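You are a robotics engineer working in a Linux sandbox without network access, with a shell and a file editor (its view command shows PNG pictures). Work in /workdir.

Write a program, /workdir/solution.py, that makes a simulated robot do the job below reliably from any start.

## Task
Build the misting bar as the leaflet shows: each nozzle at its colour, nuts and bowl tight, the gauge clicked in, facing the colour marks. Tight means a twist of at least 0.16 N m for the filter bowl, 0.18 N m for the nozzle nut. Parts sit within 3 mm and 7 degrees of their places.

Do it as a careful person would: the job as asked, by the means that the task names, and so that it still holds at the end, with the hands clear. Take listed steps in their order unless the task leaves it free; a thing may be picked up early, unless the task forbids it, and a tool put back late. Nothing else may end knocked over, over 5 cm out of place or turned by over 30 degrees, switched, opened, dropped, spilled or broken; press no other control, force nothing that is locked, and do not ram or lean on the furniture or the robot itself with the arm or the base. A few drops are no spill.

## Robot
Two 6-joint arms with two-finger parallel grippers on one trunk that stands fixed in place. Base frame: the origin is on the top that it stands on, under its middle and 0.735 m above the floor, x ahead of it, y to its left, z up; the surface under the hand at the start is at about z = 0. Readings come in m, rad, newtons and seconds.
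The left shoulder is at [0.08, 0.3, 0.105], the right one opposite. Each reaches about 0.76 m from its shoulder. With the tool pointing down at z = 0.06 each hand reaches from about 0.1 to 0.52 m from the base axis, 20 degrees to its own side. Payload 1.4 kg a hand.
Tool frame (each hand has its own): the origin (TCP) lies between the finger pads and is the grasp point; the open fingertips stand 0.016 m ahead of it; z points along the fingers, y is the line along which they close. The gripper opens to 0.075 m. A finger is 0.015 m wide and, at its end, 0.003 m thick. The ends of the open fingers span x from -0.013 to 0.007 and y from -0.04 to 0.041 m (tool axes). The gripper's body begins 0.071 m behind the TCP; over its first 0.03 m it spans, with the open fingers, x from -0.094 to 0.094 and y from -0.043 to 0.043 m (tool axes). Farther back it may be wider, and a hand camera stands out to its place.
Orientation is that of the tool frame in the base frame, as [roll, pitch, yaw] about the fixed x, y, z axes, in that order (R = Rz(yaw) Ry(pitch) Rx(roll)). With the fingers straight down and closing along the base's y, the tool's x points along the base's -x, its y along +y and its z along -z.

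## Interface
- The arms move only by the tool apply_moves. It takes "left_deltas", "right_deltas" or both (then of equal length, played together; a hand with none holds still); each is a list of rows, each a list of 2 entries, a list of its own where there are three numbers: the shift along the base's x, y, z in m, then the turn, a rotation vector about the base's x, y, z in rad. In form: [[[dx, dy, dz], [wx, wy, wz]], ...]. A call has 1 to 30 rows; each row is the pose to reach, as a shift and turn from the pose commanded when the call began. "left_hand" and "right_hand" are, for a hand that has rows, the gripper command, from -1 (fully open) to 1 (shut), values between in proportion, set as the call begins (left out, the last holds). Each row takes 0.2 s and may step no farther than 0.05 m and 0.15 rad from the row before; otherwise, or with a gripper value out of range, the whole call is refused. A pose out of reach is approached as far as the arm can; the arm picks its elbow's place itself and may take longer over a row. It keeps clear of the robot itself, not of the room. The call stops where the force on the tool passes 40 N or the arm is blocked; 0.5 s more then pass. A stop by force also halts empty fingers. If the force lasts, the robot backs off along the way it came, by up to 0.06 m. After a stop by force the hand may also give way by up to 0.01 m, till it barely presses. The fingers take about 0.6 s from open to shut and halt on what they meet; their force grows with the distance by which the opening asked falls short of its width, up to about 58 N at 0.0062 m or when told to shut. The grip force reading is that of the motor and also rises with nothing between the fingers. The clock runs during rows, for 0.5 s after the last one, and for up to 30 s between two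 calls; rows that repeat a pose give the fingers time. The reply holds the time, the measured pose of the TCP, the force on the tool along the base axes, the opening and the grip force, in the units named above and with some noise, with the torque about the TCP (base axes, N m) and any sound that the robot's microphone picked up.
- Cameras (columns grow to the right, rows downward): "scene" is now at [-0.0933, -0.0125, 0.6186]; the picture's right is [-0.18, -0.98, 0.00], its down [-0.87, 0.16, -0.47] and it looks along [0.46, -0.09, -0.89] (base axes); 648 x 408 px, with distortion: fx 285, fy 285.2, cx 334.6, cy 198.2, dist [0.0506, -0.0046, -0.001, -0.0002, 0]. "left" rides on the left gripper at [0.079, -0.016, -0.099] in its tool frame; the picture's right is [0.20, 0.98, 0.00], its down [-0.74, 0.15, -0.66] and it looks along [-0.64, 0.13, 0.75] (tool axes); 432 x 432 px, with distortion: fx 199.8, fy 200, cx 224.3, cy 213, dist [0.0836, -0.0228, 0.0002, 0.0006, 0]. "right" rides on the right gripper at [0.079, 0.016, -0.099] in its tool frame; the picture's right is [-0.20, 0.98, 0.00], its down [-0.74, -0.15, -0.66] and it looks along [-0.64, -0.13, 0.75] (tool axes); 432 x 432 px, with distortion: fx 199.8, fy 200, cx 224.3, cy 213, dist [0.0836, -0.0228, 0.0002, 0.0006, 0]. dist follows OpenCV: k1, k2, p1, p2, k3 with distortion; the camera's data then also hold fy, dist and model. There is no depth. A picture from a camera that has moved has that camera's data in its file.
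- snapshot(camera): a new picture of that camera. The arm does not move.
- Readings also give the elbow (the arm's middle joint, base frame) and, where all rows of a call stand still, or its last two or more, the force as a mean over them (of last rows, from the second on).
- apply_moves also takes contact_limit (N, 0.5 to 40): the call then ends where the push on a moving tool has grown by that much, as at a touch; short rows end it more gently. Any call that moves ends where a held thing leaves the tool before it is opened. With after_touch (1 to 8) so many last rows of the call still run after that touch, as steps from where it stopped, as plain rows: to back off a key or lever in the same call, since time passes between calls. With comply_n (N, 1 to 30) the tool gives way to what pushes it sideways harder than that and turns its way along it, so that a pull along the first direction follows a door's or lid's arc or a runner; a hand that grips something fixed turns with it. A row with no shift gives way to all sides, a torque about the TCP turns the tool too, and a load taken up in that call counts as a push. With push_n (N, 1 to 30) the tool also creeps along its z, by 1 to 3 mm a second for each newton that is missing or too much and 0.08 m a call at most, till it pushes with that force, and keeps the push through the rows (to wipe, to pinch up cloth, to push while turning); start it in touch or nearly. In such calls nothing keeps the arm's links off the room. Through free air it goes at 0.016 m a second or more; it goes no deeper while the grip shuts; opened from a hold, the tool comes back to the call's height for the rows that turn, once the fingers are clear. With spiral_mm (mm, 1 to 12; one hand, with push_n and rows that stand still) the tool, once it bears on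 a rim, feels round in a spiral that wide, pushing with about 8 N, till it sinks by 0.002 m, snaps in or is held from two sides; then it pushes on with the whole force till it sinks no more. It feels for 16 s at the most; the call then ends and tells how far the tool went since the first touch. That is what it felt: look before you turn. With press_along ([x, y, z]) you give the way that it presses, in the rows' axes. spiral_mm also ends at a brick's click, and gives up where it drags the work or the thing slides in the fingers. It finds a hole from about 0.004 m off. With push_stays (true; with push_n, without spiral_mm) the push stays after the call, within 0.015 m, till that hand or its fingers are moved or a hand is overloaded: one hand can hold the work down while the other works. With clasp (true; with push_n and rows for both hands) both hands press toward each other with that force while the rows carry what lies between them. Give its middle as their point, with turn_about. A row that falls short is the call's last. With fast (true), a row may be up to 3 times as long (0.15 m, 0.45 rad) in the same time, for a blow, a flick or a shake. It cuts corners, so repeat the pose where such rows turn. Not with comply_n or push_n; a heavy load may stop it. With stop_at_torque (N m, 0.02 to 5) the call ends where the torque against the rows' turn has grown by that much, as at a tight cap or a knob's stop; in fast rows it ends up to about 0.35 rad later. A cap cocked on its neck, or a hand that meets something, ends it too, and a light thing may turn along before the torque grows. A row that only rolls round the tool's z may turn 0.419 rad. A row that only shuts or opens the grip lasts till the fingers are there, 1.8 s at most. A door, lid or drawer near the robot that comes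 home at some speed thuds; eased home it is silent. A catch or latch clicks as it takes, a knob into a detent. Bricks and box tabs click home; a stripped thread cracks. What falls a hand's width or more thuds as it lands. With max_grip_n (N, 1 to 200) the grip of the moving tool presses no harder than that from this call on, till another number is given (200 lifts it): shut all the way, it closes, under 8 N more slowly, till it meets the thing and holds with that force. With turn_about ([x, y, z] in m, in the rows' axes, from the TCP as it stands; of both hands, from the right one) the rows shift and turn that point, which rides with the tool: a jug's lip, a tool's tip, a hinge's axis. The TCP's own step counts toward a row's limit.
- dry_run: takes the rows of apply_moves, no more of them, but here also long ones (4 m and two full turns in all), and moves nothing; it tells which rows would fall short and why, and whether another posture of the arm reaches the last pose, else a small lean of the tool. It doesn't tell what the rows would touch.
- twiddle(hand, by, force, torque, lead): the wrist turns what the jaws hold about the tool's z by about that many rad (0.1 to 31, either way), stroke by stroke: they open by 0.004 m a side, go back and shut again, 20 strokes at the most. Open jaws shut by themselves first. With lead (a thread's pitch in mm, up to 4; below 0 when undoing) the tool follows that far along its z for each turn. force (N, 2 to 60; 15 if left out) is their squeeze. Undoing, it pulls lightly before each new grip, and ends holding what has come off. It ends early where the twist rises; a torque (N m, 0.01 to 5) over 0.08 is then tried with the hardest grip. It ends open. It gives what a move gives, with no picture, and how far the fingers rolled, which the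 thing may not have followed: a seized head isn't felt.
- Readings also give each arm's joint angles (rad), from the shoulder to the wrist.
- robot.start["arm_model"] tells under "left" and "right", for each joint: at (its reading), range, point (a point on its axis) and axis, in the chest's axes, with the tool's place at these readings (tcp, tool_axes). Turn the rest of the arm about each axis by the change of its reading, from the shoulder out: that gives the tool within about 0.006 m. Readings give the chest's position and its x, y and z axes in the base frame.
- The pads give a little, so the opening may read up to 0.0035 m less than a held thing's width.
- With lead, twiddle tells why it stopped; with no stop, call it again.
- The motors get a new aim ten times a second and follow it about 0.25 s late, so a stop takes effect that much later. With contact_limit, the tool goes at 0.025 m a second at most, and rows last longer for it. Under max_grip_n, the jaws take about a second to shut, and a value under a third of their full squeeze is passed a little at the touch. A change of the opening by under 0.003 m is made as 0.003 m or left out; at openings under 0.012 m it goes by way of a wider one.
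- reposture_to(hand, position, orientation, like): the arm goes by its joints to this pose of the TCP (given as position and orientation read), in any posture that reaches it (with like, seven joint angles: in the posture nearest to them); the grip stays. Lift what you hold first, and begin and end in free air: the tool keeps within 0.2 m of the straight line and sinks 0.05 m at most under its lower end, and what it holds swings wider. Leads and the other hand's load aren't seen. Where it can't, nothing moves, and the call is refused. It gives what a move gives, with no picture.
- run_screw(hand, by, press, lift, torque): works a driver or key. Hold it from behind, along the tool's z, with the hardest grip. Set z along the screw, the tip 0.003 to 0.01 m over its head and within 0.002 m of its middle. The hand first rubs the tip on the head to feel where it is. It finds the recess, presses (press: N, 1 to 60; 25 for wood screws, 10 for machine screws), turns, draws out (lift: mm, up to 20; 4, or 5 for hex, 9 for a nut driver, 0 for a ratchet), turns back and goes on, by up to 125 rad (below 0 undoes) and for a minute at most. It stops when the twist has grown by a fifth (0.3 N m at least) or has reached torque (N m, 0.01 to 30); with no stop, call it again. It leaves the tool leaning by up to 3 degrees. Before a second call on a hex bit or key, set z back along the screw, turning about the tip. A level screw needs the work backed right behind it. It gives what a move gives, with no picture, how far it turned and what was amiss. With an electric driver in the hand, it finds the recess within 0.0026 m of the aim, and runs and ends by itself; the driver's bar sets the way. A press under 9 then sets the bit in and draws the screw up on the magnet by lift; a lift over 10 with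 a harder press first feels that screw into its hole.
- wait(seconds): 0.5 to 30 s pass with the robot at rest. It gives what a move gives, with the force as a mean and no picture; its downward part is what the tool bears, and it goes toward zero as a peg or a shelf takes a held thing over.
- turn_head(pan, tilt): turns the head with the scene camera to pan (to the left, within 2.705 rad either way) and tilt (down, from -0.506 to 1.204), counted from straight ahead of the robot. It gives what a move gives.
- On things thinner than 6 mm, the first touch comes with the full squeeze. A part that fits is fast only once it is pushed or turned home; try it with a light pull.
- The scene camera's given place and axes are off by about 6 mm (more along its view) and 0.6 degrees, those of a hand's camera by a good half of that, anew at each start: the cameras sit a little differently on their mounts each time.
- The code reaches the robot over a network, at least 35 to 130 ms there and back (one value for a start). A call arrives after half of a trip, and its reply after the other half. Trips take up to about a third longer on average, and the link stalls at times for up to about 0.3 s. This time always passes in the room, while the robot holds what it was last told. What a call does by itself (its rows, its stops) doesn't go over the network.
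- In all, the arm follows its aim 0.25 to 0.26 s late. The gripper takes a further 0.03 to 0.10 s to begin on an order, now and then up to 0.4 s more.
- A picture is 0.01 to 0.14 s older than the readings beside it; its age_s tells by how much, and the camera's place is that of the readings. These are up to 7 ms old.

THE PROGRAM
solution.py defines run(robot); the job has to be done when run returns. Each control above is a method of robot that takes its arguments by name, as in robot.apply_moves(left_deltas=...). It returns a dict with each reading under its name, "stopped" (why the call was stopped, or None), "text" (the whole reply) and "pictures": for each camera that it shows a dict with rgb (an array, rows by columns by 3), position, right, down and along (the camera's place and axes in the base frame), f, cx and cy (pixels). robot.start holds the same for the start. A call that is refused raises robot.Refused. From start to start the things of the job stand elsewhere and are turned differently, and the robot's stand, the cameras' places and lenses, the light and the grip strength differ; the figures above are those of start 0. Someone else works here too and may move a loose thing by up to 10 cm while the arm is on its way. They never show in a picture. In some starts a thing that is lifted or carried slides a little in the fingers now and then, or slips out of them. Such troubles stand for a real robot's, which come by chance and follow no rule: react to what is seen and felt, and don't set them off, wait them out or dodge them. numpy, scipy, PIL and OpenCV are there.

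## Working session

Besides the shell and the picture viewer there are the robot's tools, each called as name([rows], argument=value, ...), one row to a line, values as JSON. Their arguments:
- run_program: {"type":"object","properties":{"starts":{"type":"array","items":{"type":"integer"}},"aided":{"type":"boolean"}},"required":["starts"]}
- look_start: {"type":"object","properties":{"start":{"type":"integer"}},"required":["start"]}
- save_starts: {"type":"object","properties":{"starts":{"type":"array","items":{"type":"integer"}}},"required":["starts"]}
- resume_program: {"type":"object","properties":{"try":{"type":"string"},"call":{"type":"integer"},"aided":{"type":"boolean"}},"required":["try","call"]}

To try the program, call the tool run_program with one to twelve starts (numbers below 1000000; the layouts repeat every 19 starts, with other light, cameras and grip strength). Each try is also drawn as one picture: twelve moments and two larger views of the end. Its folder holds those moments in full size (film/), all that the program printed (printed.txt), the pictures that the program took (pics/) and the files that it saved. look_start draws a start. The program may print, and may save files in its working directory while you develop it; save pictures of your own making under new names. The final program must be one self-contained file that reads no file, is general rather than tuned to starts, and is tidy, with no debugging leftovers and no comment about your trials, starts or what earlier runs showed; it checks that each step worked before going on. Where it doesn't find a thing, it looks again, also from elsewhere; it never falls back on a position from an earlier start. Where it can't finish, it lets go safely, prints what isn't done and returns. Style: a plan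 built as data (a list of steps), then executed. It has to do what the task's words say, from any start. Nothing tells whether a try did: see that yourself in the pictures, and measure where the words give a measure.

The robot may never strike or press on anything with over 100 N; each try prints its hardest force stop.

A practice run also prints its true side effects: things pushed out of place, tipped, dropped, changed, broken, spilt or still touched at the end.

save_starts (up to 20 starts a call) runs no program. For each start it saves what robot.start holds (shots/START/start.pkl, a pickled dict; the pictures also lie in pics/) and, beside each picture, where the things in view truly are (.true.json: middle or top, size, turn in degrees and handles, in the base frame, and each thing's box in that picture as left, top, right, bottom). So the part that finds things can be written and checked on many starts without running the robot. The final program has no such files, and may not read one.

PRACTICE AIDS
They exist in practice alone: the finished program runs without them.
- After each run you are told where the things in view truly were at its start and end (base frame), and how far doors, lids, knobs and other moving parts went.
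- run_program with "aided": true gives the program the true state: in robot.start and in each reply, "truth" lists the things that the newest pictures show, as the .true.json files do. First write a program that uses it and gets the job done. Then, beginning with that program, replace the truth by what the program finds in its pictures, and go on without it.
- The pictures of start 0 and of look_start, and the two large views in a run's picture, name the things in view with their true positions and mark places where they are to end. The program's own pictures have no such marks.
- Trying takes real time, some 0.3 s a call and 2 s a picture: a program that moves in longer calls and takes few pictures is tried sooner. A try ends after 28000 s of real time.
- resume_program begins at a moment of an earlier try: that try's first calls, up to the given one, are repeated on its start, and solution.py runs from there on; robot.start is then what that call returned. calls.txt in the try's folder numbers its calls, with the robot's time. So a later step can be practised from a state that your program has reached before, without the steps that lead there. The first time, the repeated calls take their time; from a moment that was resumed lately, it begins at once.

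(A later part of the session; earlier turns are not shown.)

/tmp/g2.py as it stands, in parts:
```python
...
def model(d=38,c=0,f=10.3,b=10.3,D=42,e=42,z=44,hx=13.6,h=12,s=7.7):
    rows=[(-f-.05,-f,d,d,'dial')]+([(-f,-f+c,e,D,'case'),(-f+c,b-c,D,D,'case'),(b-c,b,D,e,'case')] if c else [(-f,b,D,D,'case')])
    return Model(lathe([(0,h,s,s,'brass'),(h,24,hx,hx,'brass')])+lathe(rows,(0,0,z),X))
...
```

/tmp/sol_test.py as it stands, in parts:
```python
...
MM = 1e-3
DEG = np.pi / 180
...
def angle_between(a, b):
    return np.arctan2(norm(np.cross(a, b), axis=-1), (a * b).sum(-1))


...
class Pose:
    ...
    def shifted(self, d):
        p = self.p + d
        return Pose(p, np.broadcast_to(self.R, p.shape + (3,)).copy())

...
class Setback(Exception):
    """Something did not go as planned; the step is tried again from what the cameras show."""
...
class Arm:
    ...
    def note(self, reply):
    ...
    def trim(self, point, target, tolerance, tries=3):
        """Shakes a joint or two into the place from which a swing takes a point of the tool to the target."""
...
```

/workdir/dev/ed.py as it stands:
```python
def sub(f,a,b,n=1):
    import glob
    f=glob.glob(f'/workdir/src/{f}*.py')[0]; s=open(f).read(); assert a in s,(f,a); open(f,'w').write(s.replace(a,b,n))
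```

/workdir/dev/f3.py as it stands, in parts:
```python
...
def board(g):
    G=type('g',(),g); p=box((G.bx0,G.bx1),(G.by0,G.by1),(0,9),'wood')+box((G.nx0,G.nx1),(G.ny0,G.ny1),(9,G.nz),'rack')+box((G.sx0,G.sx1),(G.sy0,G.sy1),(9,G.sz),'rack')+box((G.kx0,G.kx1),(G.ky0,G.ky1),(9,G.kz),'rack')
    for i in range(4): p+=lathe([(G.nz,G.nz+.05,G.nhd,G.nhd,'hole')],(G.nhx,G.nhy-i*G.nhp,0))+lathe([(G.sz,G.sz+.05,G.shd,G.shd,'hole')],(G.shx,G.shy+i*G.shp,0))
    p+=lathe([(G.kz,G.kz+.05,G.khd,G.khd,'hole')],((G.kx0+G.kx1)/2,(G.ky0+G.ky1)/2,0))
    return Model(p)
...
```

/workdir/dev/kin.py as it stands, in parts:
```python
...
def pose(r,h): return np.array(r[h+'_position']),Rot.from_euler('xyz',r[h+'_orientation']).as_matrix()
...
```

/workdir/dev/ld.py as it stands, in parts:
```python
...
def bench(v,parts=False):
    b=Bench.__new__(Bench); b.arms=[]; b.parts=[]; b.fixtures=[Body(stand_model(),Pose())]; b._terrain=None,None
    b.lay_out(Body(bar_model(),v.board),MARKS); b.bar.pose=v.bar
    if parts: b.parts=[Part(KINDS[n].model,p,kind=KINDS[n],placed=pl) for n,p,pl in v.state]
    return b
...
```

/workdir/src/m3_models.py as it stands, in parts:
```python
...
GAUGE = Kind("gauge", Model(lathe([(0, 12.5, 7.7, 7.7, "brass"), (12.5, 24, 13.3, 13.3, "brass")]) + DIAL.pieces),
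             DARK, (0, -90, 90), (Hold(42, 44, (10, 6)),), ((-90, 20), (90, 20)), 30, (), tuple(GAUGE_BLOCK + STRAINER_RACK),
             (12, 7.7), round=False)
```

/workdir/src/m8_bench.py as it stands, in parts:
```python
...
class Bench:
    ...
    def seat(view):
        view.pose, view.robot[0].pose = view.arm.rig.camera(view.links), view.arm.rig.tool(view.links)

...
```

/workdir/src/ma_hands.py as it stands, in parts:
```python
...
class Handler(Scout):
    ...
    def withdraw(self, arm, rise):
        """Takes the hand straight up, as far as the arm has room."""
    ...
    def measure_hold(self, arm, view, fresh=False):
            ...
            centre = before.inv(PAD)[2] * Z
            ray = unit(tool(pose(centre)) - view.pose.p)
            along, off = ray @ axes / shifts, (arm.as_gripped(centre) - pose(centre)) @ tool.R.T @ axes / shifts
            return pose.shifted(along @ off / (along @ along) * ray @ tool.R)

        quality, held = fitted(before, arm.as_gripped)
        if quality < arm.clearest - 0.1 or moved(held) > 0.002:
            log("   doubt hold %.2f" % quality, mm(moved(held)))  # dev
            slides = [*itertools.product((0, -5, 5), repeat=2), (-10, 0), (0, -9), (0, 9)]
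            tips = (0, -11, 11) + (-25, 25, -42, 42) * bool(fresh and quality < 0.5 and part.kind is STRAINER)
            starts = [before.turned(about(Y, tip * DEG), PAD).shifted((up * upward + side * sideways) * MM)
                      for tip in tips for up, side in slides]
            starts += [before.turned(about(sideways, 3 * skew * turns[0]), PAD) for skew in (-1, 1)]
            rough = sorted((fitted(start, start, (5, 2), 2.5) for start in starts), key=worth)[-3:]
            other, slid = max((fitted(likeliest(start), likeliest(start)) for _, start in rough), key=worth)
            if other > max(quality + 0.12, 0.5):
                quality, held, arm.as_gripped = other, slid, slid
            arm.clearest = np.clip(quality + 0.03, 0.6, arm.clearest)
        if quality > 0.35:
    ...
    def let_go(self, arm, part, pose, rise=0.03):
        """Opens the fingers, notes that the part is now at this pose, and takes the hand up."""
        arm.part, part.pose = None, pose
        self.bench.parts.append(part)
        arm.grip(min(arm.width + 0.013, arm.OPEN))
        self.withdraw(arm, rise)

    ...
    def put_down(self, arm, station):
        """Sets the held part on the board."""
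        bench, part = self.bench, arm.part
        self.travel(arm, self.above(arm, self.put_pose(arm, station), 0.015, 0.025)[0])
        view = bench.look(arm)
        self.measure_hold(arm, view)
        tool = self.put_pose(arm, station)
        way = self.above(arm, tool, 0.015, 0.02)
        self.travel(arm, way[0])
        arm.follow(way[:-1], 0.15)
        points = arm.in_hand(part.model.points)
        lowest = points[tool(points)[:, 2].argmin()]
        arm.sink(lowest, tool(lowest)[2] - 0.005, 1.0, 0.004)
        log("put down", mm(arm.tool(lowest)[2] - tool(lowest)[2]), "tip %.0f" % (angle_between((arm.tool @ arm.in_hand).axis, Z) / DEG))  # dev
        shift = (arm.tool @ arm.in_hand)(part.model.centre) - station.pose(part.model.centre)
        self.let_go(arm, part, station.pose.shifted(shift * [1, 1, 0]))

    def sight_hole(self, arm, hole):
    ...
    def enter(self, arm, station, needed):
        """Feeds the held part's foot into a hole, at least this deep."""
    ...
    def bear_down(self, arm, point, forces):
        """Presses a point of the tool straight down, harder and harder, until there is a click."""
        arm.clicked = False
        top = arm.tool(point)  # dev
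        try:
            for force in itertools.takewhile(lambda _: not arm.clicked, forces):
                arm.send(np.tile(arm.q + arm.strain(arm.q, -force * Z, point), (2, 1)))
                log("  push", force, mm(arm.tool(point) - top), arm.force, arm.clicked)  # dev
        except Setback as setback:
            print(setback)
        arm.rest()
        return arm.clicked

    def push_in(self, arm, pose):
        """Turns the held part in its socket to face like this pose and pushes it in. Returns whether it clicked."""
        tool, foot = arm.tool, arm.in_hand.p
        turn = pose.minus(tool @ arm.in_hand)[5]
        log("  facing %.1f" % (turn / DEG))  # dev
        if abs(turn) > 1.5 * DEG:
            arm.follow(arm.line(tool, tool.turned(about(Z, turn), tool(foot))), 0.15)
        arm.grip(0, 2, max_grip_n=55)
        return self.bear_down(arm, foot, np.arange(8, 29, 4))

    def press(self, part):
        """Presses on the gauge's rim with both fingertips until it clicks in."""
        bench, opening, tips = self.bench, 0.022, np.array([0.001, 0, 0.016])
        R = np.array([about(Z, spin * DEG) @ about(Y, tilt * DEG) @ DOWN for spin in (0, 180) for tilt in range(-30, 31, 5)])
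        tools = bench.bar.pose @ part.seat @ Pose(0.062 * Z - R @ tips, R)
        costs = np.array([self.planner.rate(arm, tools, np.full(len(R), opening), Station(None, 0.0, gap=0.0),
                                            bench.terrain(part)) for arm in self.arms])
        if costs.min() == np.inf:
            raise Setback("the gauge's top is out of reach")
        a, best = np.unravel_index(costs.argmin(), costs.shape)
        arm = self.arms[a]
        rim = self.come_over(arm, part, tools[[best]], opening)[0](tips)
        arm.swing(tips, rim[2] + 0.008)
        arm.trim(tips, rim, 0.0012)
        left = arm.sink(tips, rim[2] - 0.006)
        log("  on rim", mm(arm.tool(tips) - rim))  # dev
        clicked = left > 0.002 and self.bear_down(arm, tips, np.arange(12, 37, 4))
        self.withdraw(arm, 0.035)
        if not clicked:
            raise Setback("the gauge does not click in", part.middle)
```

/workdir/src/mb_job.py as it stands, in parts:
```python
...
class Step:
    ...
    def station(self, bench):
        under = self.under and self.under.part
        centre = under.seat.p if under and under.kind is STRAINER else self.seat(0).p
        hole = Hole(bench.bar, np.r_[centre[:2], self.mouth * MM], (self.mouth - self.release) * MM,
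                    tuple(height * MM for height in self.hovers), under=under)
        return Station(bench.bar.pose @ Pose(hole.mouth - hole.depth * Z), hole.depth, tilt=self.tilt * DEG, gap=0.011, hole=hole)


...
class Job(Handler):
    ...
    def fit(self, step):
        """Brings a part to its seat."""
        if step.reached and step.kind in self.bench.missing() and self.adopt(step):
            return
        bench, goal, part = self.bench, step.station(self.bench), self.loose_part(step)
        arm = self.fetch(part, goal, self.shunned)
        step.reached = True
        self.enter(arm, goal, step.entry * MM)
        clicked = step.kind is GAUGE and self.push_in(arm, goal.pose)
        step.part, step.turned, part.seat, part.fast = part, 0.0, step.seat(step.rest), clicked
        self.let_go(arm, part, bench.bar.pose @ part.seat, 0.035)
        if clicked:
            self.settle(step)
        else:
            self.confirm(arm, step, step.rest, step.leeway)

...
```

```bash
cd /workdir; for r in runs/021_* runs/019_*; do echo "$r: $(grep -c '  push' $r/log.txt) $(grep -c 'on rim' $r/log.txt) | $(grep '  push' $r/log.txt | tail -1 | cut -c1-110)"; done; grep -n -B28 -A14 'facing' runs/021_start88/log.txt | cut -c1-170 | head -70
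```

```text
runs/021_start77: 5 0 | [848 1647s c126]   push 24 [-1.9 -0.9 -6.2] [-0.9 -2.3 21.9] True
runs/021_start78: 5 0 | [876 1828s c171]   push 24 [-0.4 -1.4 -7. ] [ 0.   0.5 22.2] True
runs/021_start81: 4 0 | [755 1546s c138]   push 20 [-1.3 -0.3 -3.6] [ 1.4  0.4 19.9] True
runs/021_start84: 5 0 | [864 1730s c138]   push 24 [-0.5  0.3 -5.1] [-0.3  0.2 23.8] True
runs/021_start85: 4 0 | [934 1867s c161]   push 20 [-0.9  0.3 -4.2] [ 0.9  0.3 19.4] True
runs/021_start88: 6 0 | [843 1674s c142]   push 28 [-2.1  1.6 -6. ] [ 1.1 -1.2 28.3] False
runs/021_start90: 3 0 | [993 2057s c206]   push 16 [-0.8  0.7 -3.3] [-2.3  3.9 12.4] True
runs/021_start91: 4 0 | [894 1863s c136]   push 20 [-0.2  0.4 -3.6] [-0.3  1.1 18.7] True
runs/021_start92: 4 0 | [803 1682s c143]   push 20 [-1.2 -0.1 -4.8] [-0.4 -0.3 17.7] True
runs/021_start93: 4 0 | [1104 2203s c205]   push 20 [-1.3 -1.2 -2.7] [ 0.9  0.2 21.1] True
runs/021_start95: 4 0 | [788 1615s c133]   push 20 [-0.1  0.8 -3.6] [ 1.2 -1.8 20.1] True
runs/021_start98: 4 0 | [937 1987s c175]   push 20 [-0.3  0.1 -2.7] [ 0.1  2.3 17.5] True
runs/019_start57: 0 0 | 
runs/019_start58: 5 0 | [848 1698s c166]   push 24 [-0.4  0.3 -5. ] [ 0.4 -0.3 22.3] True
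runs/019_start59: 5 0 | [866 1807s c192]   push 24 [-2.5 -1.3 -7.3] [-0.5  0.5 21.8] True
runs/019_start60: 0 0 | 
runs/019_start62: 4 0 | [890 1834s c178]   push 20 [ 0.  -0.1 -5.1] [ 0.1 -1.3 18.4] True
runs/019_start66: 0 0 | 
runs/019_start67: 5 0 | [933 1872s c187]   push 24 [-1.6 -0.7 -4.7] [-0.2 -0.7 21.6] True
runs/019_start70: 4 0 | [1012 2055s c194]   push 20 [ 0.3 -0.2 -5.3] [-0.8 -0.6 17.5] True
runs/019_start71: 3 0 | [1072 2145s c225]   push 16 [-1.2  1.2 -4.3] [ 1.4 -1.4 16.4] True
runs/019_start72: 4 0 | [1020 2047s c197]   push 20 [ 0.2 -0.1 -3. ] [ 0.  -0.8 18.7] True
runs/019_start73: 4 0 | [891 1862s c189]   push 20 [-2.1 -0.2 -7.2] [-0.4  1.2 18. ] True
runs/019_start74: 5 0 | [906 1856s c188]   push 24 [-2.  -1.5 -5.7] [-1.1 -1.  22.7] True
758-[704 1369s c122] stroke right 205 tilt 5
759-[706 1375s c122]    sight 0.73 371 [-0.6  0.4 -0. ] [ 0.   -0.   -0.16]
760-[707 1377s c122]   at [-1.5 -0.3 -0.8]
761-[707 1377s c122]    trim [1.5 0.3] [1.5 0.3]
762-[709 1388s c122]   stroke 28 0.0269 turned 190 [ 1.4 -2.7 -2.2] [6.2 2.2 2.4] [-0.07  0.03  0.07] 0.07
763-[711 1396s c122]   at [-1.2 -0.2  0.1]
764-[711 1396s c122]    trim [1.2 0.2] [1.2 0.2]
765-[713 1404s c122]   stroke 28 0.0282 turned 190 [ 1.1 -3.  -1.5] [6.  3.  3.2] [-0.09 -0.06  0.06] 0.06
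766-[715 1412s c122]   at [-0.5 -0.3  0.4]
767-[715 1412s c122]    trim [0.5 0.3] [0.5 0.3]
768-[717 1420s c122]   stroke 28 0.0272 turned 190 [ 0.9 -2.3 -0.9] [7.4 3.9 3.4] [-0.19  0.03  0.09] 0.09
769-[719 1428s c122]   at [ 0.8 -0.2 -0.5]
770-[719 1428s c122]    trim [-0.9  0.1] [-0.9  0.1]
771-[721 1438s c122]   stroke 28 0.028 turned 190 [ 0.9 -2.2 -2. ] [5.4 1.8 3.1] [-0.02 -0.15  0.07] 0.07
772-[723 1445s c122]   at [-0.2  0.5  0.5]
773-[723 1445s c122]    trim [ 0.2 -0.5] [ 0.2 -0.5]
774-[725 1453s c122]   stroke 28 0.0274 turned 190 [ 1.3 -2.8 -0.9] [7.5 3.6 4.3] [-0.27  0.34  0.09] 0.09
775-[727 1460s c122]   at [-0.5 -0.3 -0.1]
776-[727 1460s c122]    trim [0.5 0.3] [0.5 0.3]
777-[729 1471s c122]   stroke 28 0.0278 turned 190 [ 1.2 -2.3 -1.8] [5.9 2.4 3.3] [-0.11 -0.07  0.11] 0.11
778-[731 1479s c123]   at [ 0.3  0.  -0.7]
779-[731 1479s c123]    trim [-0.4 -0.1] [-0.4 -0.1]
780-[733 1484s c123]   <apply_moves> stopped in row 14 (right hand): the torque grew by the amount asked 
781-[733 1484s c123]   stroke 28 0.0269 turned 83 [ 0.8  0.3 -0.6] [-0.2  0.6 -0.2] [-0.19  0.08 -0.12] inf
782-[735 1486s c123]   at [ 0.8 -0.1  0.2]
783-[735 1486s c123]    trim [-0.8  0.1] [-0.8  0.1]
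784-[737 1491s c123]   <apply_moves> stopped in row 8 (right hand): the torque grew by the amount asked 
785-[737 1491s c123]   stroke 40 0.0267 turned 4 [ 0.6 -0.2  0.6] [ 0.   0.1 -0.5] [-0.17 -0.08  0.06] inf
786:[739 1494s c123] ===== gauge clicked in, facing the marks
787-[739 1494s c128] --- leg left tilt -95 style 2 (1, -45) total 7.1 [-0.13  0.54  1.56  1.06  1.48  1.95] (array([257.2, -21.8,  19.3]), False)
788-[742 1506s c128] cal left 0.64 134 [0.7] 22 0 
789-[742 1506s c128] recheck 1.44 gauge [459.3 294.6  17.7] tip 90 | err [ 0.3  0.6 -1.3] tilt 90 yaw 67.0 true [459. 294.  19.]
790-[744 1508s c128] last 0.52 gauge [459.2 294.5  17.6] tip 90 | err [ 0.2  0.5 -1.4] tilt 90 yaw 67.0 true [459. 294.  19.]
791-[745 1511s c128]    trim [1. 2.] [4, 5] [-1.  -0.3] [-1.  -0.3]
792-[746 1512s c128]     sink 8.5 0.2 0.2
793-[747 1514s c128]     sink 3.1 -0.5 0.7
794-[748 1515s c129]     sink -0.0 0.2 0.6
795-[748 1515s c129] pick at [ 0.7  0.8 -0. ] [0.2 0.2 0.6]
796-[749 1516s c129] gripped 0.0406 0.042
797-[751 1518s c129]    doubt hold 0.55 1.4
798-[751 1518s c130] held 0.55 [-1.3 -1.7  0.6] [-0.5  0.5  2.8] gauge [459.1 294.2  46.3] tip 90 | err [-0.9 -0.8 -2.7] tilt 88 yaw 56.0 true [460. 295.  49.]
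799-[756 1533s c130] held 0.63 [-0.1 -0.  -0.2] [-0.3 -0.   0.1] gauge [237.2 -19.3  43.9] tip 92 | err [ 3.2  0.7 -1.1] tilt 91 yaw -130.0 true [234. -20.  45.]
800-[759 1536s c130]     sink 4.9 -0.0 -0.8
--
856-[813 1634s c140]     sink 11.6 0.8 -1.3
857-[814 1635s c140]     sink 11.4 -0.4 1.6
858-[815 1636s c140]     sink 11.3 -0.2 3.9
859-[815 1636s c140]   sunk -0.8 [-0.7  0.5  0.8] bearing 3.9 False
860-[817 1638s c140]     sink 2.9 -0.5 0.6
861-[818 1640s c140]     sink 3.0 0.5 1.7
862-[818 1640s c140]     scrub along -1.0 across 0.0 z 0.0 drag -12 1.7 0.0
863-[819 1642s c140]     scrub along -1.0 across -0.9 z -0.2 drag 5 1.2 2.811892143617007
864-[820 1644s c140]     scrub along -0.6 across 0.6 z -0.0 drag 12 0.7 -1.486285847340418
865-[821 1647s c140]     scrub along -0.7 across -0.8 z 0.2 drag 22 0.7 2.3700233781914775
866-[822 1649s c140]     scrub along 8.2 across 3.7 z -0.1 drag 1 0.2 -4.981066082978698
867-[823 1649s c141] held 0.62 [ 0.1 -0.  -0.2] [0.  0.2 0.1] gauge [384.3  43.9 107.1] tip 11 | err [ 2.3  3.9 -0.9] tilt 4 yaw -89.0 true [382.  40. 108.]
868-[823 1649s c141]    sight 0.68 462 [ 0.8  0.8 -0.6] [ 0.11 -0.02 -0.12]
869-[823 1649s c141]   touch [ 7.4 -2.7  1.4] [ 1.2  0.3 -1.4]
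870-[826 1652s c141] held 0.63 [ 0.6 -0.2 -1.4] [0.  0.1 0.1] gauge [384.2  43.4 106.7] tip 11 | err [ 1.2  3.4 -1.3] tilt 4 yaw -89.0 true [383.  40. 108.]
871-[826 1652s c141]    sight 0.68 475 [ 0.2  0.2 -0.8] [ 0.07 -0.01 -0.09]
872-[826 1652s c141]   line up [-7.9  2.5] 1.1 tip 11.3
873-[829 1661s c141]    trim [-7.9  2.5] [3, 4] [-0.6  0.8] [3, 5] [-0.6  0.7] [3, 5] [-0.9  0.8]
874-[832 1663s c141] held 0.67 [0.  0.1 0. ] [-0.  0. -0.] gauge [377.8  45.2 107.3] tip 12 | err [1.8 3.2 0.3] tilt 3 yaw -90.0 true [376.  42. 107.]
875-[832 1663s c141]    sight 0.68 499 [ 0.6  0.4 -0. ] [ 0.01 -0.02  0.02]
876-[832 1663s c141]   line up [-0.3  0.7] 1.0 tip 11.5
877-[832 1663s c141]   tap 1
878-[833 1665s c142]     sink 6.0 0.6 -1.6
879-[834 1666s c142]     sink 2.4 -1.1 0.2
880-[835 1667s c142]     sink -0.1 0.9 -0.3
881-[835 1667s c142]   sunk 10.6 [  0.8  -1.7 -10.6] bearing -0.3 False
```

```bash
cd /workdir; grep -n "GAUGE" src/m[1-9]*.py | cut -c1-200; grep -n "class Kind" -A32 src/m3_models.py; grep -n "class Hole" -A45 src/m7_plan.py | head -80
```

```text
src/m3_models.py:7:PORT_TOP, GAUGE_Y, GAUGE_TOP, FILTER_Y = 79, 60.1, 74.5, 128.1
src/m3_models.py:10:GAUGE_BLOCK = [(89.3, 258, 26.2, 9.3)]
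src/m3_models.py:23:    pieces += lathe([(45, 59.3, 21.9, 21.9, "pipe"), (59.3, GAUGE_TOP, 17.7, 17.7, "blue"),
src/m3_models.py:24:                     (GAUGE_TOP, GAUGE_TOP + 0.05, 8.4, 8.4, "pit")], (0, GAUGE_Y, 0))
src/m3_models.py:36:    for holes in (NOZZLE_RACK, STRAINER_RACK, GAUGE_BLOCK):
src/m3_models.py:155:GAUGE = Kind("gauge", Model(lathe([(0, 12.5, 7.7, 7.7, "brass"), (12.5, 24, 13.3, 13.3, "brass")]) + DIAL.pieces),
src/m3_models.py:156:             DARK, (0, -90, 90), (Hold(42, 44, (10, 6)),), ((-90, 20), (90, 20)), 30, (), tuple(GAUGE_BLOCK + STRAINER_RACK),
src/m5_find.py:261:            return sum(patch.evidence(brass)[patch.paint(GAUGE.model, turned) == brass].sum() * patch.sample_area(turned.p)
src/m5_find.py:309:        if part.kind is GAUGE and not (part.perch or self.socketed(part)):
src/m7_plan.py:282:            cost += 500 * max(sideslip - 0.0048, 0) + 1.2 * (kind is GAUGE) * (grasps.tilt < -20 * DEG)
src/m8_bench.py:6:KIT = {SCREEN: 1, BOWL: 1, STRAINER: 4, NUT: 4, GAUGE: 1, **{kind: 1 for kind in NOZZLES.values()}}
106:class Kind:
107-    """A kind of part. Its frame stands on the middle of its foot, with z up as it goes on the bar.
108-
109-    shade: the materials by which it is spotted. rests: the ways it can lie, as tips about y in degrees.
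110-    parkings: (tip, by how much it may lean when let go) for putting it down. squeeze: the grip force for it.
111-    ends: how far the fingertips may pass its axis when they take it by its ends, if they can.
112-    sockets: the holes on the board that it can stand in. stem: length and width of what goes into them.
113-    turning: width, level of the fingertips, and the grip forces for running it down its thread and for tightening."""
114-    name: str
115-    model: Model
116-    shade: tuple
117-    rests: tuple
118-    holds: tuple
119-    parkings: tuple
120-    squeeze: float
121-    ends: tuple = ()
122-    sockets: tuple = ()
123-    stem: tuple = (0, 0)
124-    turning: tuple = None
125-    round: bool = True
126-
127-
128-def nozzle_kind(colour):
129-    shape = [(0, 3.7, 4.8, 4.8), (3.7, 6.7, 17.8, 17.8), (6.7, 25.2, 11.7, 11.7), (25.2, 30.8, 11.7, 7)]
130-    return Kind(colour + " nozzle", Model(lathe([row + (colour,) for row in shape])), (colour,), (0, 30, 99),
131-                (Hold(11.7, 18, (7, 4)), Hold(11.7, 21.5, (5, 3.5)), Hold(17.8, 3.5, (6, 2.5), True)), ((99, 20),), 20,
132-                (4.5,), tuple(NOZZLE_RACK + STRAINER_RACK), (3.7, 4.8))
133-
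134-
135-PALE, DARK = ("white", "mesh"), ("black",)
136-NOZZLES = {colour: nozzle_kind(colour) for colour in MARKS}
137-STRAINER = Kind("strainer", Model(lathe([(0, 3, 5.5, 10.3, "gauze"), (3, 16.2, 10.3, 10.3, "gauze"),
138-                                         (16.2, 20.9, 18, 18, "white"), (20.9, 20.95, 6.6, 6.6, "bore")])),
97:class Hole:
98-    """Where a part's foot goes in: the mouth in the frame of a body, how far below the mouth the part is let go,
99-    the heights above the mouth at which the foot is lined up, how far off the middle it may be, and the part
100-    that has to be there already."""
101-    body: Body
102-    mouth: np.ndarray
103-    depth: float
104-    hovers: tuple = (0.004,)
105-    play: float = 0.0008
106-    under: Part = None
107-
108-
109-@dataclass(eq=False)
110-class Station:
111-    """A pose in which a part is taken or put.
112-
113-    lift: the straight way up from it. slack: how far the part may lean when let go there.
114-    tilt: how far the tool may lean from the part's axis. gap: how much wider than the part the fingers open.
115-    askew: whether the part is not quite in this pose until the fingers close on it."""
116-    pose: Pose
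117-    lift: float = 0.02
118-    slack: float = 0.0
119-    tilt: float = np.pi
120-    cost: float = 0.0
121-    gap: float = 0.013
122-    hole: Hole = None
123-    askew: bool = False
124-
125-    @property
126-    def filling(self):
127-        """Whether the part goes into a close hole here, which the camera should then see from the side."""
128-        return self.hole is not None and self.hole.play < 0.0015
129-
130-    @property
131-    def rise(self):
132-        """How much farther the shoulder swings the hand up after the lift."""
133-        return max(self.hole.hovers[0] + 0.01, 0.03) if self.hole else 0.04 - self.lift
134-
135-
136-class Planner:
137-    """Finds clear routes, grasps, and places to put a part down for a better grasp."""
138-
139-    TRANSIT = 0.075
140-    EFFORT = np.array([1.5, 1.5, 1.2, 0.8, 0.8, 0.6])
141-
142-    def __init__(self, arms):
```

```bash
cd /workdir; grep -n "girth" src/*.py | head -5 | cut -c1-160; grep -n "bowl" runs/021_start93/log.txt | grep -i "held" | head -14 | cut -c1-190; sed -n 1,60p dev/mock3.py
```

```text
src/m2_vision.py:60:        self.girth = norm(self.points - self.centre, axis=1).max()
src/m5_find.py:196:        patch = patch_around(view, others, part.middle, 1.5 * part.model.girth)
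src/m5_find.py:297:        score, pose = patch_around(view, world, part.middle, part.model.girth + reach, 40).match(part.model, part.pose)
src/m5_find.py:323:        patch = patch_around(views[0], world, middle, 1.5 * max(k.model.girth for k in kinds) + reach, 24)
src/m8_bench.py:248:        under = [self.terrain(part).under(grid[:, None] + disc * (part.model.girth + margin)) for margin in (0.008, 0.03)]
170:[172 364s c70] held 0.73 [ 0.2 -0.3 -0.3] [0.3 0.3 0.6] bowl [339.5 260.9  63.1] tip 92 | err [-0.5  1.9  1.1] tilt 93 yaw 3.0 true [340. 259.  62.]
172:[175 376s c72] held 0.61 [0.4 0.  0.2] [0.  0.3 0. ] bowl [256.7 -58.6  67.1] tip 20 | err [-0.3 -0.6  4.1] tilt 21 yaw -60.0 true [257. -58.  63.]
190:[193 403s c76] held 0.17 [ 1.1 -0.4 -0.9] [ 0.8  2.7 -0.3] bowl [243.2 -72.   69.1] tip 1 | err [ 2.2 -1.  21.1] tilt 1 yaw -39.0 true [241. -71.  48.]
192:[195 407s c78] held 0.17 [ 0.6 -0.2 -0.9] [ 0.6  1.1 -0.2] bowl [374.8  24.4 162.8] tip 8 | err [ 0.8  0.4 18.8] tilt 7 yaw -27.0 true [374.  24. 144.]
196:[198 411s c80] held 0.13 [ 0.8 -0.4 -1. ] [ 0.7  1.7 -0.3] bowl [376.   24.3 156.3] tip 7 | err [ 2.   0.3 18.3] tilt 6 yaw -27.0 true [374.  24. 138.]
201:[200 417s c82] held 0.14 [ 0.6 -0.4 -0.8] [ 0.8  1.2 -0.3] bowl [375.   23.5 156.3] tip 7 | err [ 3.   1.5 19.3] tilt 6 yaw -25.0 true [372.  22. 137.]
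205:[203 423s c85] held 0.21 [ 0.1 -0.1  0.7] [ 0.9 -1.3 -0.2] bowl [377.   20.4 125.3] tip 2 | err [ 2.   0.4 18.3] tilt 0 yaw -23.0 true [375.  20. 107.]
210:[209 437s c87] held 0.21 [-0.2 -0.2  0.7] [ 0.9 -1.8 -0.2] bowl [376.8  20.3 126.2] tip 2 | err [ 1.8  0.3 19.2] tilt 0 yaw -23.0 true [375.  20. 107.]
215:[215 451s c89] held 0.20 [ 0.1 -0.3  0.5] [ 1.  -0.7 -0.3] bowl [376.9  20.8 125.8] tip 2 | err [ 1.9  0.8 18.8] tilt 0 yaw -23.0 true [375.  20. 107.]
251:[244 503s c91] held 0.17 [ 0.4 -0.5 -0.9] [ 1.1  1.3 -0.4] bowl [376.6  18.3 125.9] tip 2 | err [ 1.6 -0.7 18.9] tilt 1 yaw -23.0 true [375.  19. 107.]
255:[247 507s c93] held 0.21 [-0.  -0.2  0.6] [ 0.9 -1.2 -0.2] bowl [377.1  18.7 126.2] tip 2 | err [ 2.1 -0.3 19.2] tilt 1 yaw -23.0 true [375.  19. 107.]
260:[253 521s c94] held 0.19 [ 0.2 -0.2  0.2] [ 0.8 -0.3 -0.2] bowl [377.4  19.5 125.5] tip 2 | err [ 2.4  0.5 18.5] tilt 1 yaw -24.0 true [375.  19. 107.]
265:[259 534s c96] held 0.21 [ 0.2 -0.2 -0.1] [ 1.  -0.5 -0.2] bowl [377.5  19.8 126.4] tip 2 | err [ 2.5 -0.2 19.4] tilt 1 yaw -23.0 true [375.  20. 107.]
300:[287 584s c98] held 0.21 [ 0.2 -0.1  0.1] [ 0.9 -0.5 -0.2] bowl [378.5  19.  125.5] tip 2 | err [ 2.5 -0.  18.5] tilt 1 yaw -23.0 true [376.  19. 107.]
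# kinematic crash test with true layout and vision stubbed
import sys; sys.path.insert(0,'/workdir/dev'); from p1 import *
exec(open('/workdir/dev/mock.py').read().split('n=int(sys.argv')[0].replace('from kin import *','from kin import pose,Rot,ik,rv,lg,margin'))
import mb_job as J, ma_hands as H, m8_bench as B
n=int(sys.argv[1]); d=f'/tmp/mock_start{n}'; os.makedirs(d,exist_ok=True); os.chdir(d)
json.dump({'only':{str(n):list(map(int,sys.argv[2].split(',')))}} if len(sys.argv)>2 else {},open('/tmp/cfg.json','w'))
b0,_=make(n,0)
J.Job.spot_bar=lambda s:(b0.bar,MARKS)
of=H.fit_body
def fb(body,*a,**k): p=body.pose; f=of(body,*a,**k); body.pose=p; f.quality=.9; return f
H.fit_body=B.fit_body=fb; import m5_find; m5_find.fit_body=fb
B.judge=lambda *a:(1,1,1)
def disc(s,*a):
    if s.floor: s.parts=b0.parts
    return []
B.Bench.discover=disc
def fu(s,part,*a): part.sure=2; part.worth=1
B.Finder.follow_up=fu; B.Bench.calibrate=lambda s,arm,*a,**k:arm.sightings.update({len(arm.sightings):0})
og=Arm.grip; op=H.Handler.pick
def pick(s,part,leg): leg.arm.want=leg.width; return op(s,part,leg)
H.Handler.pick=pick; Arm.grip=lambda s,w,*a,**k:og(s,max(w,getattr(s,'want',0)),*a,**k)
Arm.FRICTION=Arm.FRICTION*1e-3; Arm.DRAG=Arm.DRAG*0; Arm.PLAY=Arm.PLAY*0
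src=open('/workdir/dev/harness.py').read().replace('/workdir/dev/cfg.json','/tmp/cfg.json'); g={}; exec(src,g); g['run'](Mock(n)); print('mock ok')
```

```bash
cd /workdir; grep -n "def look" -A22 src/m8_bench.py | head -50; cat dev/vw.py | head -50
```

```text
100:    def look(self, arm):
101-        """A picture from a hand, with the camera's pose as the calibration has it."""
102-        view = self.view(arm.hand, self.robot.snapshot(camera=arm.hand)["pictures"][arm.hand])
103-        q = inverse(arm.hand, view.pose @ arm.rig.mount.inv)
104-        if abs(q - arm.q).max() < 0.02:
105-            arm.q = q
106-        self.looks += 1
107-        view.arm, view.links, view.number = arm, arm.links, self.looks
108-        view.robot = [Body(hand_model(arm.width), Pose())] + [
109-            Body(limb_model(each.hand, each.rig.true(each.q), each is not arm), Pose(each.rig.base)) for each in self.arms]
110-        self.seat(view)
111-        keep(view)  # dev
112-        return view
113-
114-    @staticmethod
115-    def seat(view):
116-        view.pose, view.robot[0].pose = view.arm.rig.camera(view.links), view.arm.rig.tool(view.links)
117-
118-    def sight_fingers(self, view):
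119-        arm, fingers = view.arm, view.robot[0]
120-        anchor = fingers.pose
121-        if not arm.finger_sightings:
122-            shift, middle = view.best_shift(fingers, [self.landmark], 10)
# saved views of a run
import os; os.environ['OMP_NUM_THREADS']='1'
import sys,glob,time,types; sys.path.insert(0,'/workdir/src')
from mb_job import *
KINDS={k.name:k for k in KIT}; BAR,BOARD,SUR,BACK,STAND=bar_model(),board_model(),surroundings_model(),backdrop_model(),stand_model()
def getview(run,call):
    v=pickle.load(open(glob.glob(f'/workdir/runs/{run}/views/{call:04d}.pkl')[0],'rb')); v.image=v.raw.astype(np.float32)*np.float32(v.gains); v.call=call; v.run=run
    v.barb,v.boardb=Body(BAR,v.bar),Body(BOARD,v.board); v.fix=[v.barb,v.boardb,Body(SUR,v.board),Body(BACK,v.board),Body(STAND,Pose())]
    v.parts=[Part(KINDS[n].model,p,kind=KINDS[n],seat=s) for n,p,s in v.state]; v.tool=v.robot[0].pose
    v.true=Pose(np.r_[RED[int(run.split('start')[-1].split('_')[0])%19],0]*1e-3)@v.board.inv
    return v
def calls(run): return [int(f[-8:-4]) for f in sorted(glob.glob(f'/workdir/runs/{run}/views/*.pkl'))]
def truth(v,name): return [t for t in v.truth.values() if NAME.get(t['name'],t['name'].replace('mist ',''))==name]
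def sheet(T,c=6,out='v'):
    T=T+[T[0]*0]*(-len(T)%c); cv2.imwrite(f'/workdir/pics/{out}.png',np.vstack([np.hstack(T[i:i+c]) for i in range(0,len(T),c)])[:,:,::-1])
def tile(v,bodies,label,centre=None,radius=.04,size=256):
    crop=(216,216,216) if centre is None else (*v.pixel(centre),min(radius*v.focal[0]/max((centre-v.pose.p)@v.pose.axis,.05),216))
    im=draw(v,[(v.pixel(b.pose(v.outline(b,list(bodies),3.).points)),c) for b,c in zip(bodies,[(255,0,255)]+[(0,255,255)]*20)],crop,size)[::-1,::-1].copy()
    for col,w in (((0,0,0),3),((255,255,0),1)): cv2.putText(im,label,(3,13),0,.42,col,w,cv2.LINE_AA)
    return im
```

```bash
cd /workdir; cat > /tmp/e1.py <<'E'
import sys; sys.path.insert(0,'/workdir/dev')
from ed import sub
sub('ma','''(-10, 0), (0, -9), (0, 9)]
''','''(-10, 0), (0, -9), (0, 9)]
            slides += [(up, 0) for up in (-15, -20, -25) if quality < 0.5 and part.model.girth > 0.025]
''')
sub('ma','''        """Sets the held part on the board."""''','''        """Sets the held part on the board, and gives it time to stop rocking if it leans."""''')
sub('ma','''        shift = (arm.tool @ arm.in_hand)(part.model.centre) - station.pose(part.model.centre)
        self.let_go(arm, part, station.pose.shifted(shift * [1, 1, 0]))
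''','''        held = arm.tool @ arm.in_hand
        self.let_go(arm, part, station.pose.shifted((held(part.model.centre) - station.pose(part.model.centre)) * [1, 1, 0]))
        if angle_between(held.axis, station.pose.axis) > 10 * DEG:
            arm.note(self.robot.wait(seconds=6))
''')
sub('ma','''        """Presses a point of the tool straight down, harder and harder, until there is a click."""
        arm.clicked = False
''','''        """Presses a point of the tool straight down, harder and harder, until there has been a click."""
''')
sub('ma','''to face like this pose and pushes it in. Returns whether it clicked."""''','''to face like this pose, and pushes it in until it clicks."""''')
sub('ma','''        return self.bear_down(arm, foot, np.arange(8, 29, 4))
''','''        if not self.bear_down(arm, foot, np.arange(8, 33, 4)):
            self.withdraw(arm, 0.035)
            raise Setback(f"the {arm.part.kind.name} does not click in")
''')
sub('ma','''        arm.trim(tips, rim, 0.0012)
''','''        arm.trim(tips, rim, 0.0012)
        arm.clicked = False
''')
sub('ma','''        clicked = left > 0.002 and self.bear_down(arm, tips, np.arange(12, 37, 4))''','''        clicked = arm.clicked or left > 0.002 and self.bear_down(arm, tips, np.arange(12, 37, 4))''')
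sub('mb','''        step.reached = True
        self.enter(arm, goal, step.entry * MM)
        clicked = step.kind is GAUGE and self.push_in(arm, goal.pose)
        step.part, step.turned, part.seat, part.fast = part, 0.0, step.seat(step.rest), clicked
        self.let_go(arm, part, bench.bar.pose @ part.seat, 0.035)
        if clicked:
''','''        step.reached, arm.clicked = True, False
        self.enter(arm, goal, step.entry * MM)
        if step.kind is GAUGE:
            self.push_in(arm, goal.pose)
        step.part, step.turned, part.seat, part.fast = part, 0.0, step.seat(step.rest), step.kind is GAUGE
        self.let_go(arm, part, bench.bar.pose @ part.seat, 0.035)
        if part.fast:
''')
E
python3 /tmp/e1.py; grep -n "self.robot\b" src/m9_scout.py src/m8_bench.py | head -5; grep -n "def wait" dev/mock.py src/devtrace.py dev/harness.py; cat dev/harness.py | head -70; grep -h "heard" runs/021_*/log.txt | sed 's/.*heard/heard/' | cut -c1-80 | sed 's/[0-9.]\+/N/g' | sort | uniq -c | sort -rn | head
```

```text
src/m9_scout.py:9:        self.robot = robot
src/m9_scout.py:88:            self.robot.turn_head(pan=pan, tilt=tilt)
src/m8_bench.py:53:        self.robot, self.arms = robot, arms
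src/m8_bench.py:96:        view = self.view("scene", self.robot.snapshot(camera="scene")["pictures"]["scene"])
src/m8_bench.py:102:        view = self.view(arm.hand, self.robot.snapshot(camera=arm.hand)["pictures"][arm.hand])
import os; os.environ['OMP_NUM_THREADS']='1'; os.environ['OPENBLAS_NUM_THREADS']='1'
import sys,json,shutil
cfg=json.load(open('/workdir/dev/cfg.json'))
sys.path.insert(0,'/workdir/src')
from mb_job import *
import traceback
class Cap(BaseException): pass
def run(robot):
    cv2.setNumThreads(1); spy=Spy(robot); n=os.getcwd().split('start')[-1].split('_')[0]
    exec(cfg.get('patch',{}).get(n,''),globals())
    old=Job.attempt; olook=Bench.look
    def look(s,arm):
        if S.clock>cfg.get('cap',2600): raise Cap()
        return olook(s,arm)
    Bench.look=look
    try:
        if cfg.get('resume'):
            job=restore('/workdir/runs/'+cfg['resume'])
        else:
            job=Job(spy); job.prepare()
        only=cfg.get('only',{}).get(n,cfg.get('all'))
        if only:
            full=getattr(job,'full',job.plan); job.full=full; job.plan=[full[i] for i in only]
        job.work(); job.finish()
    except Cap: print('CAP')
    except Exception:
        log(traceback.format_exc()); print(traceback.format_exc()[-200:])
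    log('undone',[s.name for s in job.plan if not job.done(s)])
    pickle.dump(S.rec,open('rec.pkl','wb'))
     11 heard: snap
```

```bash
cd /workdir; time python3 dev/mh.py a "021_start93,021_start88,021_start90,021_start81" bowl
```

```text
bowl 42 q 0.60 err med 2.3 >4: 5 >6: 2 tilt>7: 0 >15: 0 ray 0.3 +-2.5 t 0.76
[('93', 193, 'bow', 0, 0.17, 21, -10, 0), ('81', 104, 'bow', 1, 0.8, 7, -7, 1)]
real	0m22.516s
user	0m34.640s
sys	0m0.557s
```

```bash
cd /workdir; grep -n "def " dev/mock.py; sed -n 1,71p src/devtrace.py | cut -c1-220
```

```text
6:    def __init__(s,n):
8:    def out(s):
12:    def apply_moves(s,**k):
30:    def reposture_to(s,hand,position,orientation,like=None):
32:    def snapshot(s,camera): return dict(pictures=s.start['pictures'])
33:    def __getattr__(s,n): return lambda **k:s.out()
# development only: logging, overlays, truth comparison
import pickle,time,os,sys,copy
from m2_vision import *
np.set_printoptions(precision=3,suppress=True,linewidth=220)
class S: tiles=[]; views=[]; truth={}; clock=0; f=None; t0=time.time(); page=0; offset=np.zeros(3); calls=0; on=False; verbose=False; fine=True; w=3
def log(*a):
    if not S.on: return
    if S.f is None: S.f=open('log.txt','w')
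    print(f'[{S.calls} {S.clock:.0f}s c{time.process_time():.0f}]',*a,file=S.f,flush=True)
def mm(x): return (np.asarray(x)*1e3).round(1)
def draw(v,items,crop,size):
    im=np.clip(v.image,0,255).astype(np.uint8); x,y,r=[int(round(a)) for a in crop]; x=min(max(x,0),im.shape[1]-1); y=min(max(y,0),im.shape[0]-1)
    im=cv2.copyMakeBorder(im,r,r,r,r,0)[y:y+2*r,x:x+2*r]; o=np.array([x-r,y-r]); scale=size/(2*r); im=cv2.resize(im,(size,size),interpolation=cv2.INTER_CUBIC)
    for uv,c in items:
        for u in uv: cv2.circle(im,tuple(int(x) for x in np.round(np.clip(((u-o+.5)*scale-.5),-9e3,9e3)*8)),5,c,-1,cv2.LINE_AA,3)
    return im
def shot(v,bodies,label,centre=None,radius=.04,size=256):
    if not S.on: return
    crop=(216,216,216) if centre is None else (*v.pixel(centre),min(radius*v.focal[0]/max((centre-v.pose.p)@v.pose.axis,.05),216))
    im=draw(v,[(v.pixel(b.pose(v.outline(b,list(bodies),3.).points)),c) for b,c in zip(bodies,[(255,0,255)]+[(0,255,255)]*20)],crop,size)[::-1,::-1].copy()
    for col,w in (((0,0,0),3),((255,255,0),1)): cv2.putText(im,f'{S.calls} {label}',(3,13),0,.42,col,w,cv2.LINE_AA)
    os.makedirs('tiles',exist_ok=True); cv2.imwrite(f'tiles/{S.page:04d}_{S.calls:04d}_{label.split()[0]}.jpg',im[:,:,::-1],[1,92]); S.page+=1
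def keep(v):
    if not S.on: return
    os.makedirs('views',exist_ok=True); w=copy.copy(v); w.arm=None; w.hand=v.arm.hand; w.width=v.arm.width; w.image=None; w.raw=S.raw; w.gains=(v.image.sum((0,1))/S.raw.sum((0,1),dtype=np.float64)); w.truth=dict(S.seen);
    w.state=[(p.kind.name,p.pose,p.seat) for p in S.bench.parts]; w.bar=S.bench.bar.pose; w.board=S.bench.board.pose; w.held=(v.arm.part.kind.name,v.arm.in_hand) if v.arm.part else None; w.offset=S.offset
    pickle.dump(w,open(f'views/{S.calls:04d}.pkl','wb'))
NAME={'thimble strainer':'strainer','nozzle nut':'nut','filter screen':'screen','filter bowl':'bowl','pressure gauge':'gauge'}
RED=[(376,-8),(376,-58),(326,-58),(326,42),(376,42),(376,-58),(326,242),(376,-108),(376,-8),(376,-108),(376,-108),(376,-108),(376,-8),(376,192),(376,-8),(376,42),(376,-58),(376,-108),(376,-108)]
def to_true(): return Pose(np.r_[RED[int(os.getcwd().split('start')[-1].split('_')[0])%19],0]*1e-3)@S.bench.board.pose.inv
def compare(tag,part,pose=None):
    if not S.on: return
    pose=to_true()@(pose or part.pose); m=pose(part.model.centre); T=[t for t in list(S.seen.values())+list(S.truth.values()) if NAME.get(t['name'],t['name'].replace('mist ',''))==part.kind.name]
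    t=min(T,key=lambda t:norm(np.array(t['centre'])-m)+(0 if t in S.seen.values() else .03)) if T else None
    log(tag,part.kind.name,mm(m),'tip %.0f'%(angle_between(pose.axis,Z)/DEG),*(('| err',mm(m-t['centre']),'tilt',t['tilt'],'yaw',t['yaw'],'true',mm(t['centre'])) if t else ()))
class Spy:
    def __init__(s,robot):
        S.robot=s; s.robot=robot; s.start=robot.start; s.Refused=robot.Refused; S.on=True; S.seen={}; s.take(robot.start)
    def take(s,r):
        S.clock=r.get('clock',S.clock)
        if r.get('pictures'):
            S.raw=list(r['pictures'].values())[0]['rgb']; T=r.get('truth') or []
            S.seen={i:t for i,t in enumerate(T)}
            for t in T: S.truth[t['name'],round(t['centre'][0],2),round(t['centre'][1],2)]=t
    def __getattr__(s,n):
        def f(**k):
            r=getattr(s.robot,n)(**k); S.calls+=1; s.take(r); S.last=r
            extra=[l for l in r.get('text','').split('\n') if l and l.split(':')[0] not in s.start and not l.startswith(('left_','right_','stop')) and 'joints allow' not in l]
            if r.get('stopped') or (extra and n!='snapshot'): log('  <'+n+'>',(r.get('stopped') or '').split('; the comm')[0],' / '.join(extra)[:300])
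            return r
        return f
S.rec=[]
def record(arm):
    if S.on: S.rec.append((S.calls,arm.hand,arm.aim.copy(),arm.q.copy(),arm.force,arm.moment,arm.width))
def _ids():
    import m8_bench as B
    D={'kind '+k.name:k for k in B.KIT}; D.update({'model '+k.name:k.model for k in B.KIT}); D['robot']=S.robot; return D
def checkpoint(job,name):
    if not S.on: return
    log("=====",name)
    if not job.plan: return
    ids={id(v):k for k,v in _ids().items()}; b=job.bench; keep=b._terrain,b.finder; b._terrain=None,None; b.finder=None
    class P(pickle.Pickler):
        def persistent_id(s,o): return ids.get(id(o))
    os.makedirs('ckpt',exist_ok=True); P(open(f'ckpt/{S.calls:04d}.pkl','wb')).dump((job,S.truth,S.calls)); b._terrain,b.finder=keep
    pickle.dump(S.rec,open('rec.pkl','wb'))
def restore(path):
    ids=_ids()
    class U(pickle.Unpickler):
        def persistent_load(s,k): return ids[k]
    job,S.truth,S.calls=U(open(path,'rb')).load(); S.bench=job.bench; job.bench.move_bar(job.bench.bar.pose); return job
```

```bash
cd /workdir; git status 2>/dev/null | head -2; grep -n "robot.wait\|does not click in\|arm.clicked" src/*.py | cut -c1-170; python3 dev/build.py; time python3 dev/mock3.py 3 2>&1 | tail -5
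```

```text
src/ma_hands.py:217:            arm.note(self.robot.wait(seconds=6))
src/ma_hands.py:436:            for force in itertools.takewhile(lambda _: not arm.clicked, forces):
src/ma_hands.py:438:                log("  push", force, mm(arm.tool(point) - top), arm.force, arm.clicked)  # dev
src/ma_hands.py:442:        return arm.clicked
src/ma_hands.py:454:            raise Setback(f"the {arm.part.kind.name} does not click in")
src/ma_hands.py:470:        arm.clicked = False
src/ma_hands.py:473:        clicked = arm.clicked or left > 0.002 and self.bear_down(arm, tips, np.arange(12, 37, 4))
src/ma_hands.py:476:            raise Setback("the gauge does not click in", part.middle)
src/mb_job.py:125:        step.reached, arm.clicked = True, False
undefined set()
unused []
2872 lines; longest 132 over 130: 2
green nozzle on its strainer: the green nozzle is nowhere to be seen
green nozzle on its strainer: the green nozzle is nowhere to be seen
green nozzle on its strainer: the green nozzle is nowhere to be seen
Not done: green nozzle on its strainer; blue nozzle on its strainer; nut screwed over the red nozzle; nut screwed over the yellow nozzle; nut screwed over the green nozzle; nut screwed over the blue nozzle; gauge clicked in, facing the marks
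mock ok
real	1m32.813s
user	1m31.695s
sys	0m0.948s
```

```bash
cd /tmp/mock_start3; grep -n '!!!' log.txt | head -5 | cut -c1-200; n=$(grep -n '!!!' log.txt | head -1 | cut -d: -f1); sed -n "$((n-14)),$((n+2))p" log.txt | cut -c1-190
```

```text
598:[384 0s c69] !!! the green nozzle is nowhere to be seen
645:[429 0s c71] !!! the green nozzle is nowhere to be seen
692:[474 0s c74] !!! the green nozzle is nowhere to be seen
739:[519 0s c77] !!! the green nozzle is nowhere to be seen
786:[564 0s c80] !!! the green nozzle is nowhere to be seen
[370 0s c68] missing ['green nozzle'] 0
[371 0s c68]   <apply_moves>  click
[372 0s c68] missing ['green nozzle'] 0
[373 0s c69]   <apply_moves>  click
[374 0s c69]   <apply_moves>  click
[375 0s c69] missing ['green nozzle'] 0
[376 0s c69]   <apply_moves>  click
[377 0s c69] missing ['green nozzle'] 0
[378 0s c69]   <apply_moves>  click
[379 0s c69] missing ['green nozzle'] 0
[380 0s c69]   <apply_moves>  click
[381 0s c69]   <apply_moves>  click
[382 0s c69] missing ['green nozzle'] 0
[383 0s c69]   <apply_moves>  click
[384 0s c69] !!! the green nozzle is nowhere to be seen
[384 0s c69] ===== green nozzle on its strainer
[384 0s c69] missing ['green nozzle'] 0
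```

```bash
cd /tmp/mock_start3; grep -n "green" log.txt | head -5 | cut -c1-200; grep -n "=====" log.txt | head -12; sed -n 1,12p log.txt | cut -c1-200; cat /workdir/dev/p1.py | head -40 | cut -c1-220
```

```text
35:[59 0s c2] missing ['green nozzle'] 0
38:[62 0s c3] missing ['green nozzle'] 0
40:[64 0s c3] missing ['green nozzle'] 0
42:[66 0s c3] missing ['green nozzle'] 0
44:[68 0s c3] missing ['green nozzle'] 0
1:[0 0s c0] ===== survey
56:[80 0s c3] ===== screen in the filter head
101:[102 0s c11] ===== bowl screwed over the screen
182:[147 0s c25] ===== bowl screwed over the screen
217:[167 0s c25] ===== strainer in the red port
262:[190 0s c31] ===== strainer in the yellow port
307:[212 0s c35] ===== strainer in the green port
352:[234 0s c39] ===== strainer in the blue port
398:[258 0s c44] ===== red nozzle on its strainer
509:[318 0s c61] ===== yellow nozzle on its strainer
552:[339 0s c67] ===== green nozzle on its strainer
599:[384 0s c69] ===== green nozzle on its strainer
[0 0s c0] ===== survey
[2 0s c1]   <apply_moves>  click
[4 0s c1]   <apply_moves>  click
[6 0s c1]   <apply_moves>  click
[8 0s c1]   <apply_moves>  click
[10 0s c1]   <apply_moves>  click
[12 0s c1]   <apply_moves>  click
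[14 0s c1]   <apply_moves>  click
[16 0s c1]   <apply_moves>  click
[18 0s c1]   <apply_moves>  click
[19 0s c1]   <apply_moves>  click
[21 0s c1]   <apply_moves>  click
# offline plan test on true layouts (random yaws for lying parts)
import os; os.environ['OMP_NUM_THREADS']='1'
import sys,glob,json,pickle,time,types; sys.path.insert(0,'/workdir/src')
from mb_job import *
KINDS={k.name:k for k in KIT}
def make(s,seed):
    rng=np.random.default_rng(seed); rob=types.SimpleNamespace(start=pickle.load(open(f'/workdir/shots/{s}/start.pkl','rb')))
    arms=[Arm(rob,h) for h in SIDE]; arms[0].other,arms[1].other=arms[::-1]; b=Bench(rob,arms); b.floor=0; b.lay_out(Body(bar_model(),Pose(np.r_[RED[s],0]*MM)),MARKS); T={}
    for f in glob.glob(f'/workdir/shots/{s}/pics/*.true.json'):
        for t in json.load(open(f))['things']: T[t['name'],tuple(t['centre'])]=t
    for t in T.values():
        k=KINDS.get(NAME.get(t['name'],t['name'].replace('mist ','')))
        if not k: continue
        R=about(Z,rng.uniform(0,7))@about(Y,(-1 if k is GAUGE else 1)*t['tilt']*DEG); p=Pose(np.array(t['centre'])-R@k.model.centre,R); part=Part(k.model,p,kind=k); part.pose=b.finder.rest_of(part)[0]; b.parts.append(par
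    return b,Planner(arms)
if __name__=='__main__':
  for s in map(int,sys.argv[1].split(',')):
    b,pl=make(s,int(sys.argv[2])+s); out=[]; t0=time.time()
    for st in make_plan(MARKS):
        P=[p for p in b.parts if p.kind is st.kind and not p.seat]; goal=st.station(b); txt=st.kind.name[:3]+':'
        if P:
            part=min(P,key=lambda p:norm(p.middle-goal.pose.p))
            for n in range(6):
                leg=pl.way(part,goal,b.waystations(part),b.terrain(part),())
                if not leg: txt+='FAIL'; break
                arm,tool,_,_,to=leg; g=S.grasp[0]; G=grasps_of(st.kind); txt+=f"{arm.hand[0].upper()}{G.tilt[g]/DEG:.0f}"+"e"*bool(G.by_ends[g])+(f"[{S.total:.1f}]" if n==0 and S.total>2.5 else '')
                arm.part=part; arm.in_hand=G.tool[g].inv; arm.width=G.width[g]
                if pl.put_pose(arm,to,b.terrain(part)) is None: txt+='NOPUT'
                arm.part=None; part.pose=to.pose
                if to is goal: break
                txt+='>'+('h' if to.hole else 'l' if part.tip>.5 else 's')+'>'
        else: part=Part(st.kind.model,goal.pose,kind=st.kind); b.parts.append(part); txt+='?'
        if st.torque:
            k=pl.stroke(st.kind,b.bar.pose(st.seat(st.rest).p),b.terrain(part)); txt+='/'+(f"{k[0].hand[0].upper()}{5*len(k[1].p)}t{angle_between(k[1].axis[0],-Z)/DEG:.0f}" if k else 'NOSTROKE')
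        part.seat=st.seat(st.rest); st.part=part; b.move_bar(b.bar.pose); out.append(txt)
    print(s,' '.join(out),f'{time.time()-t0:.0f}s',flush=True)
```

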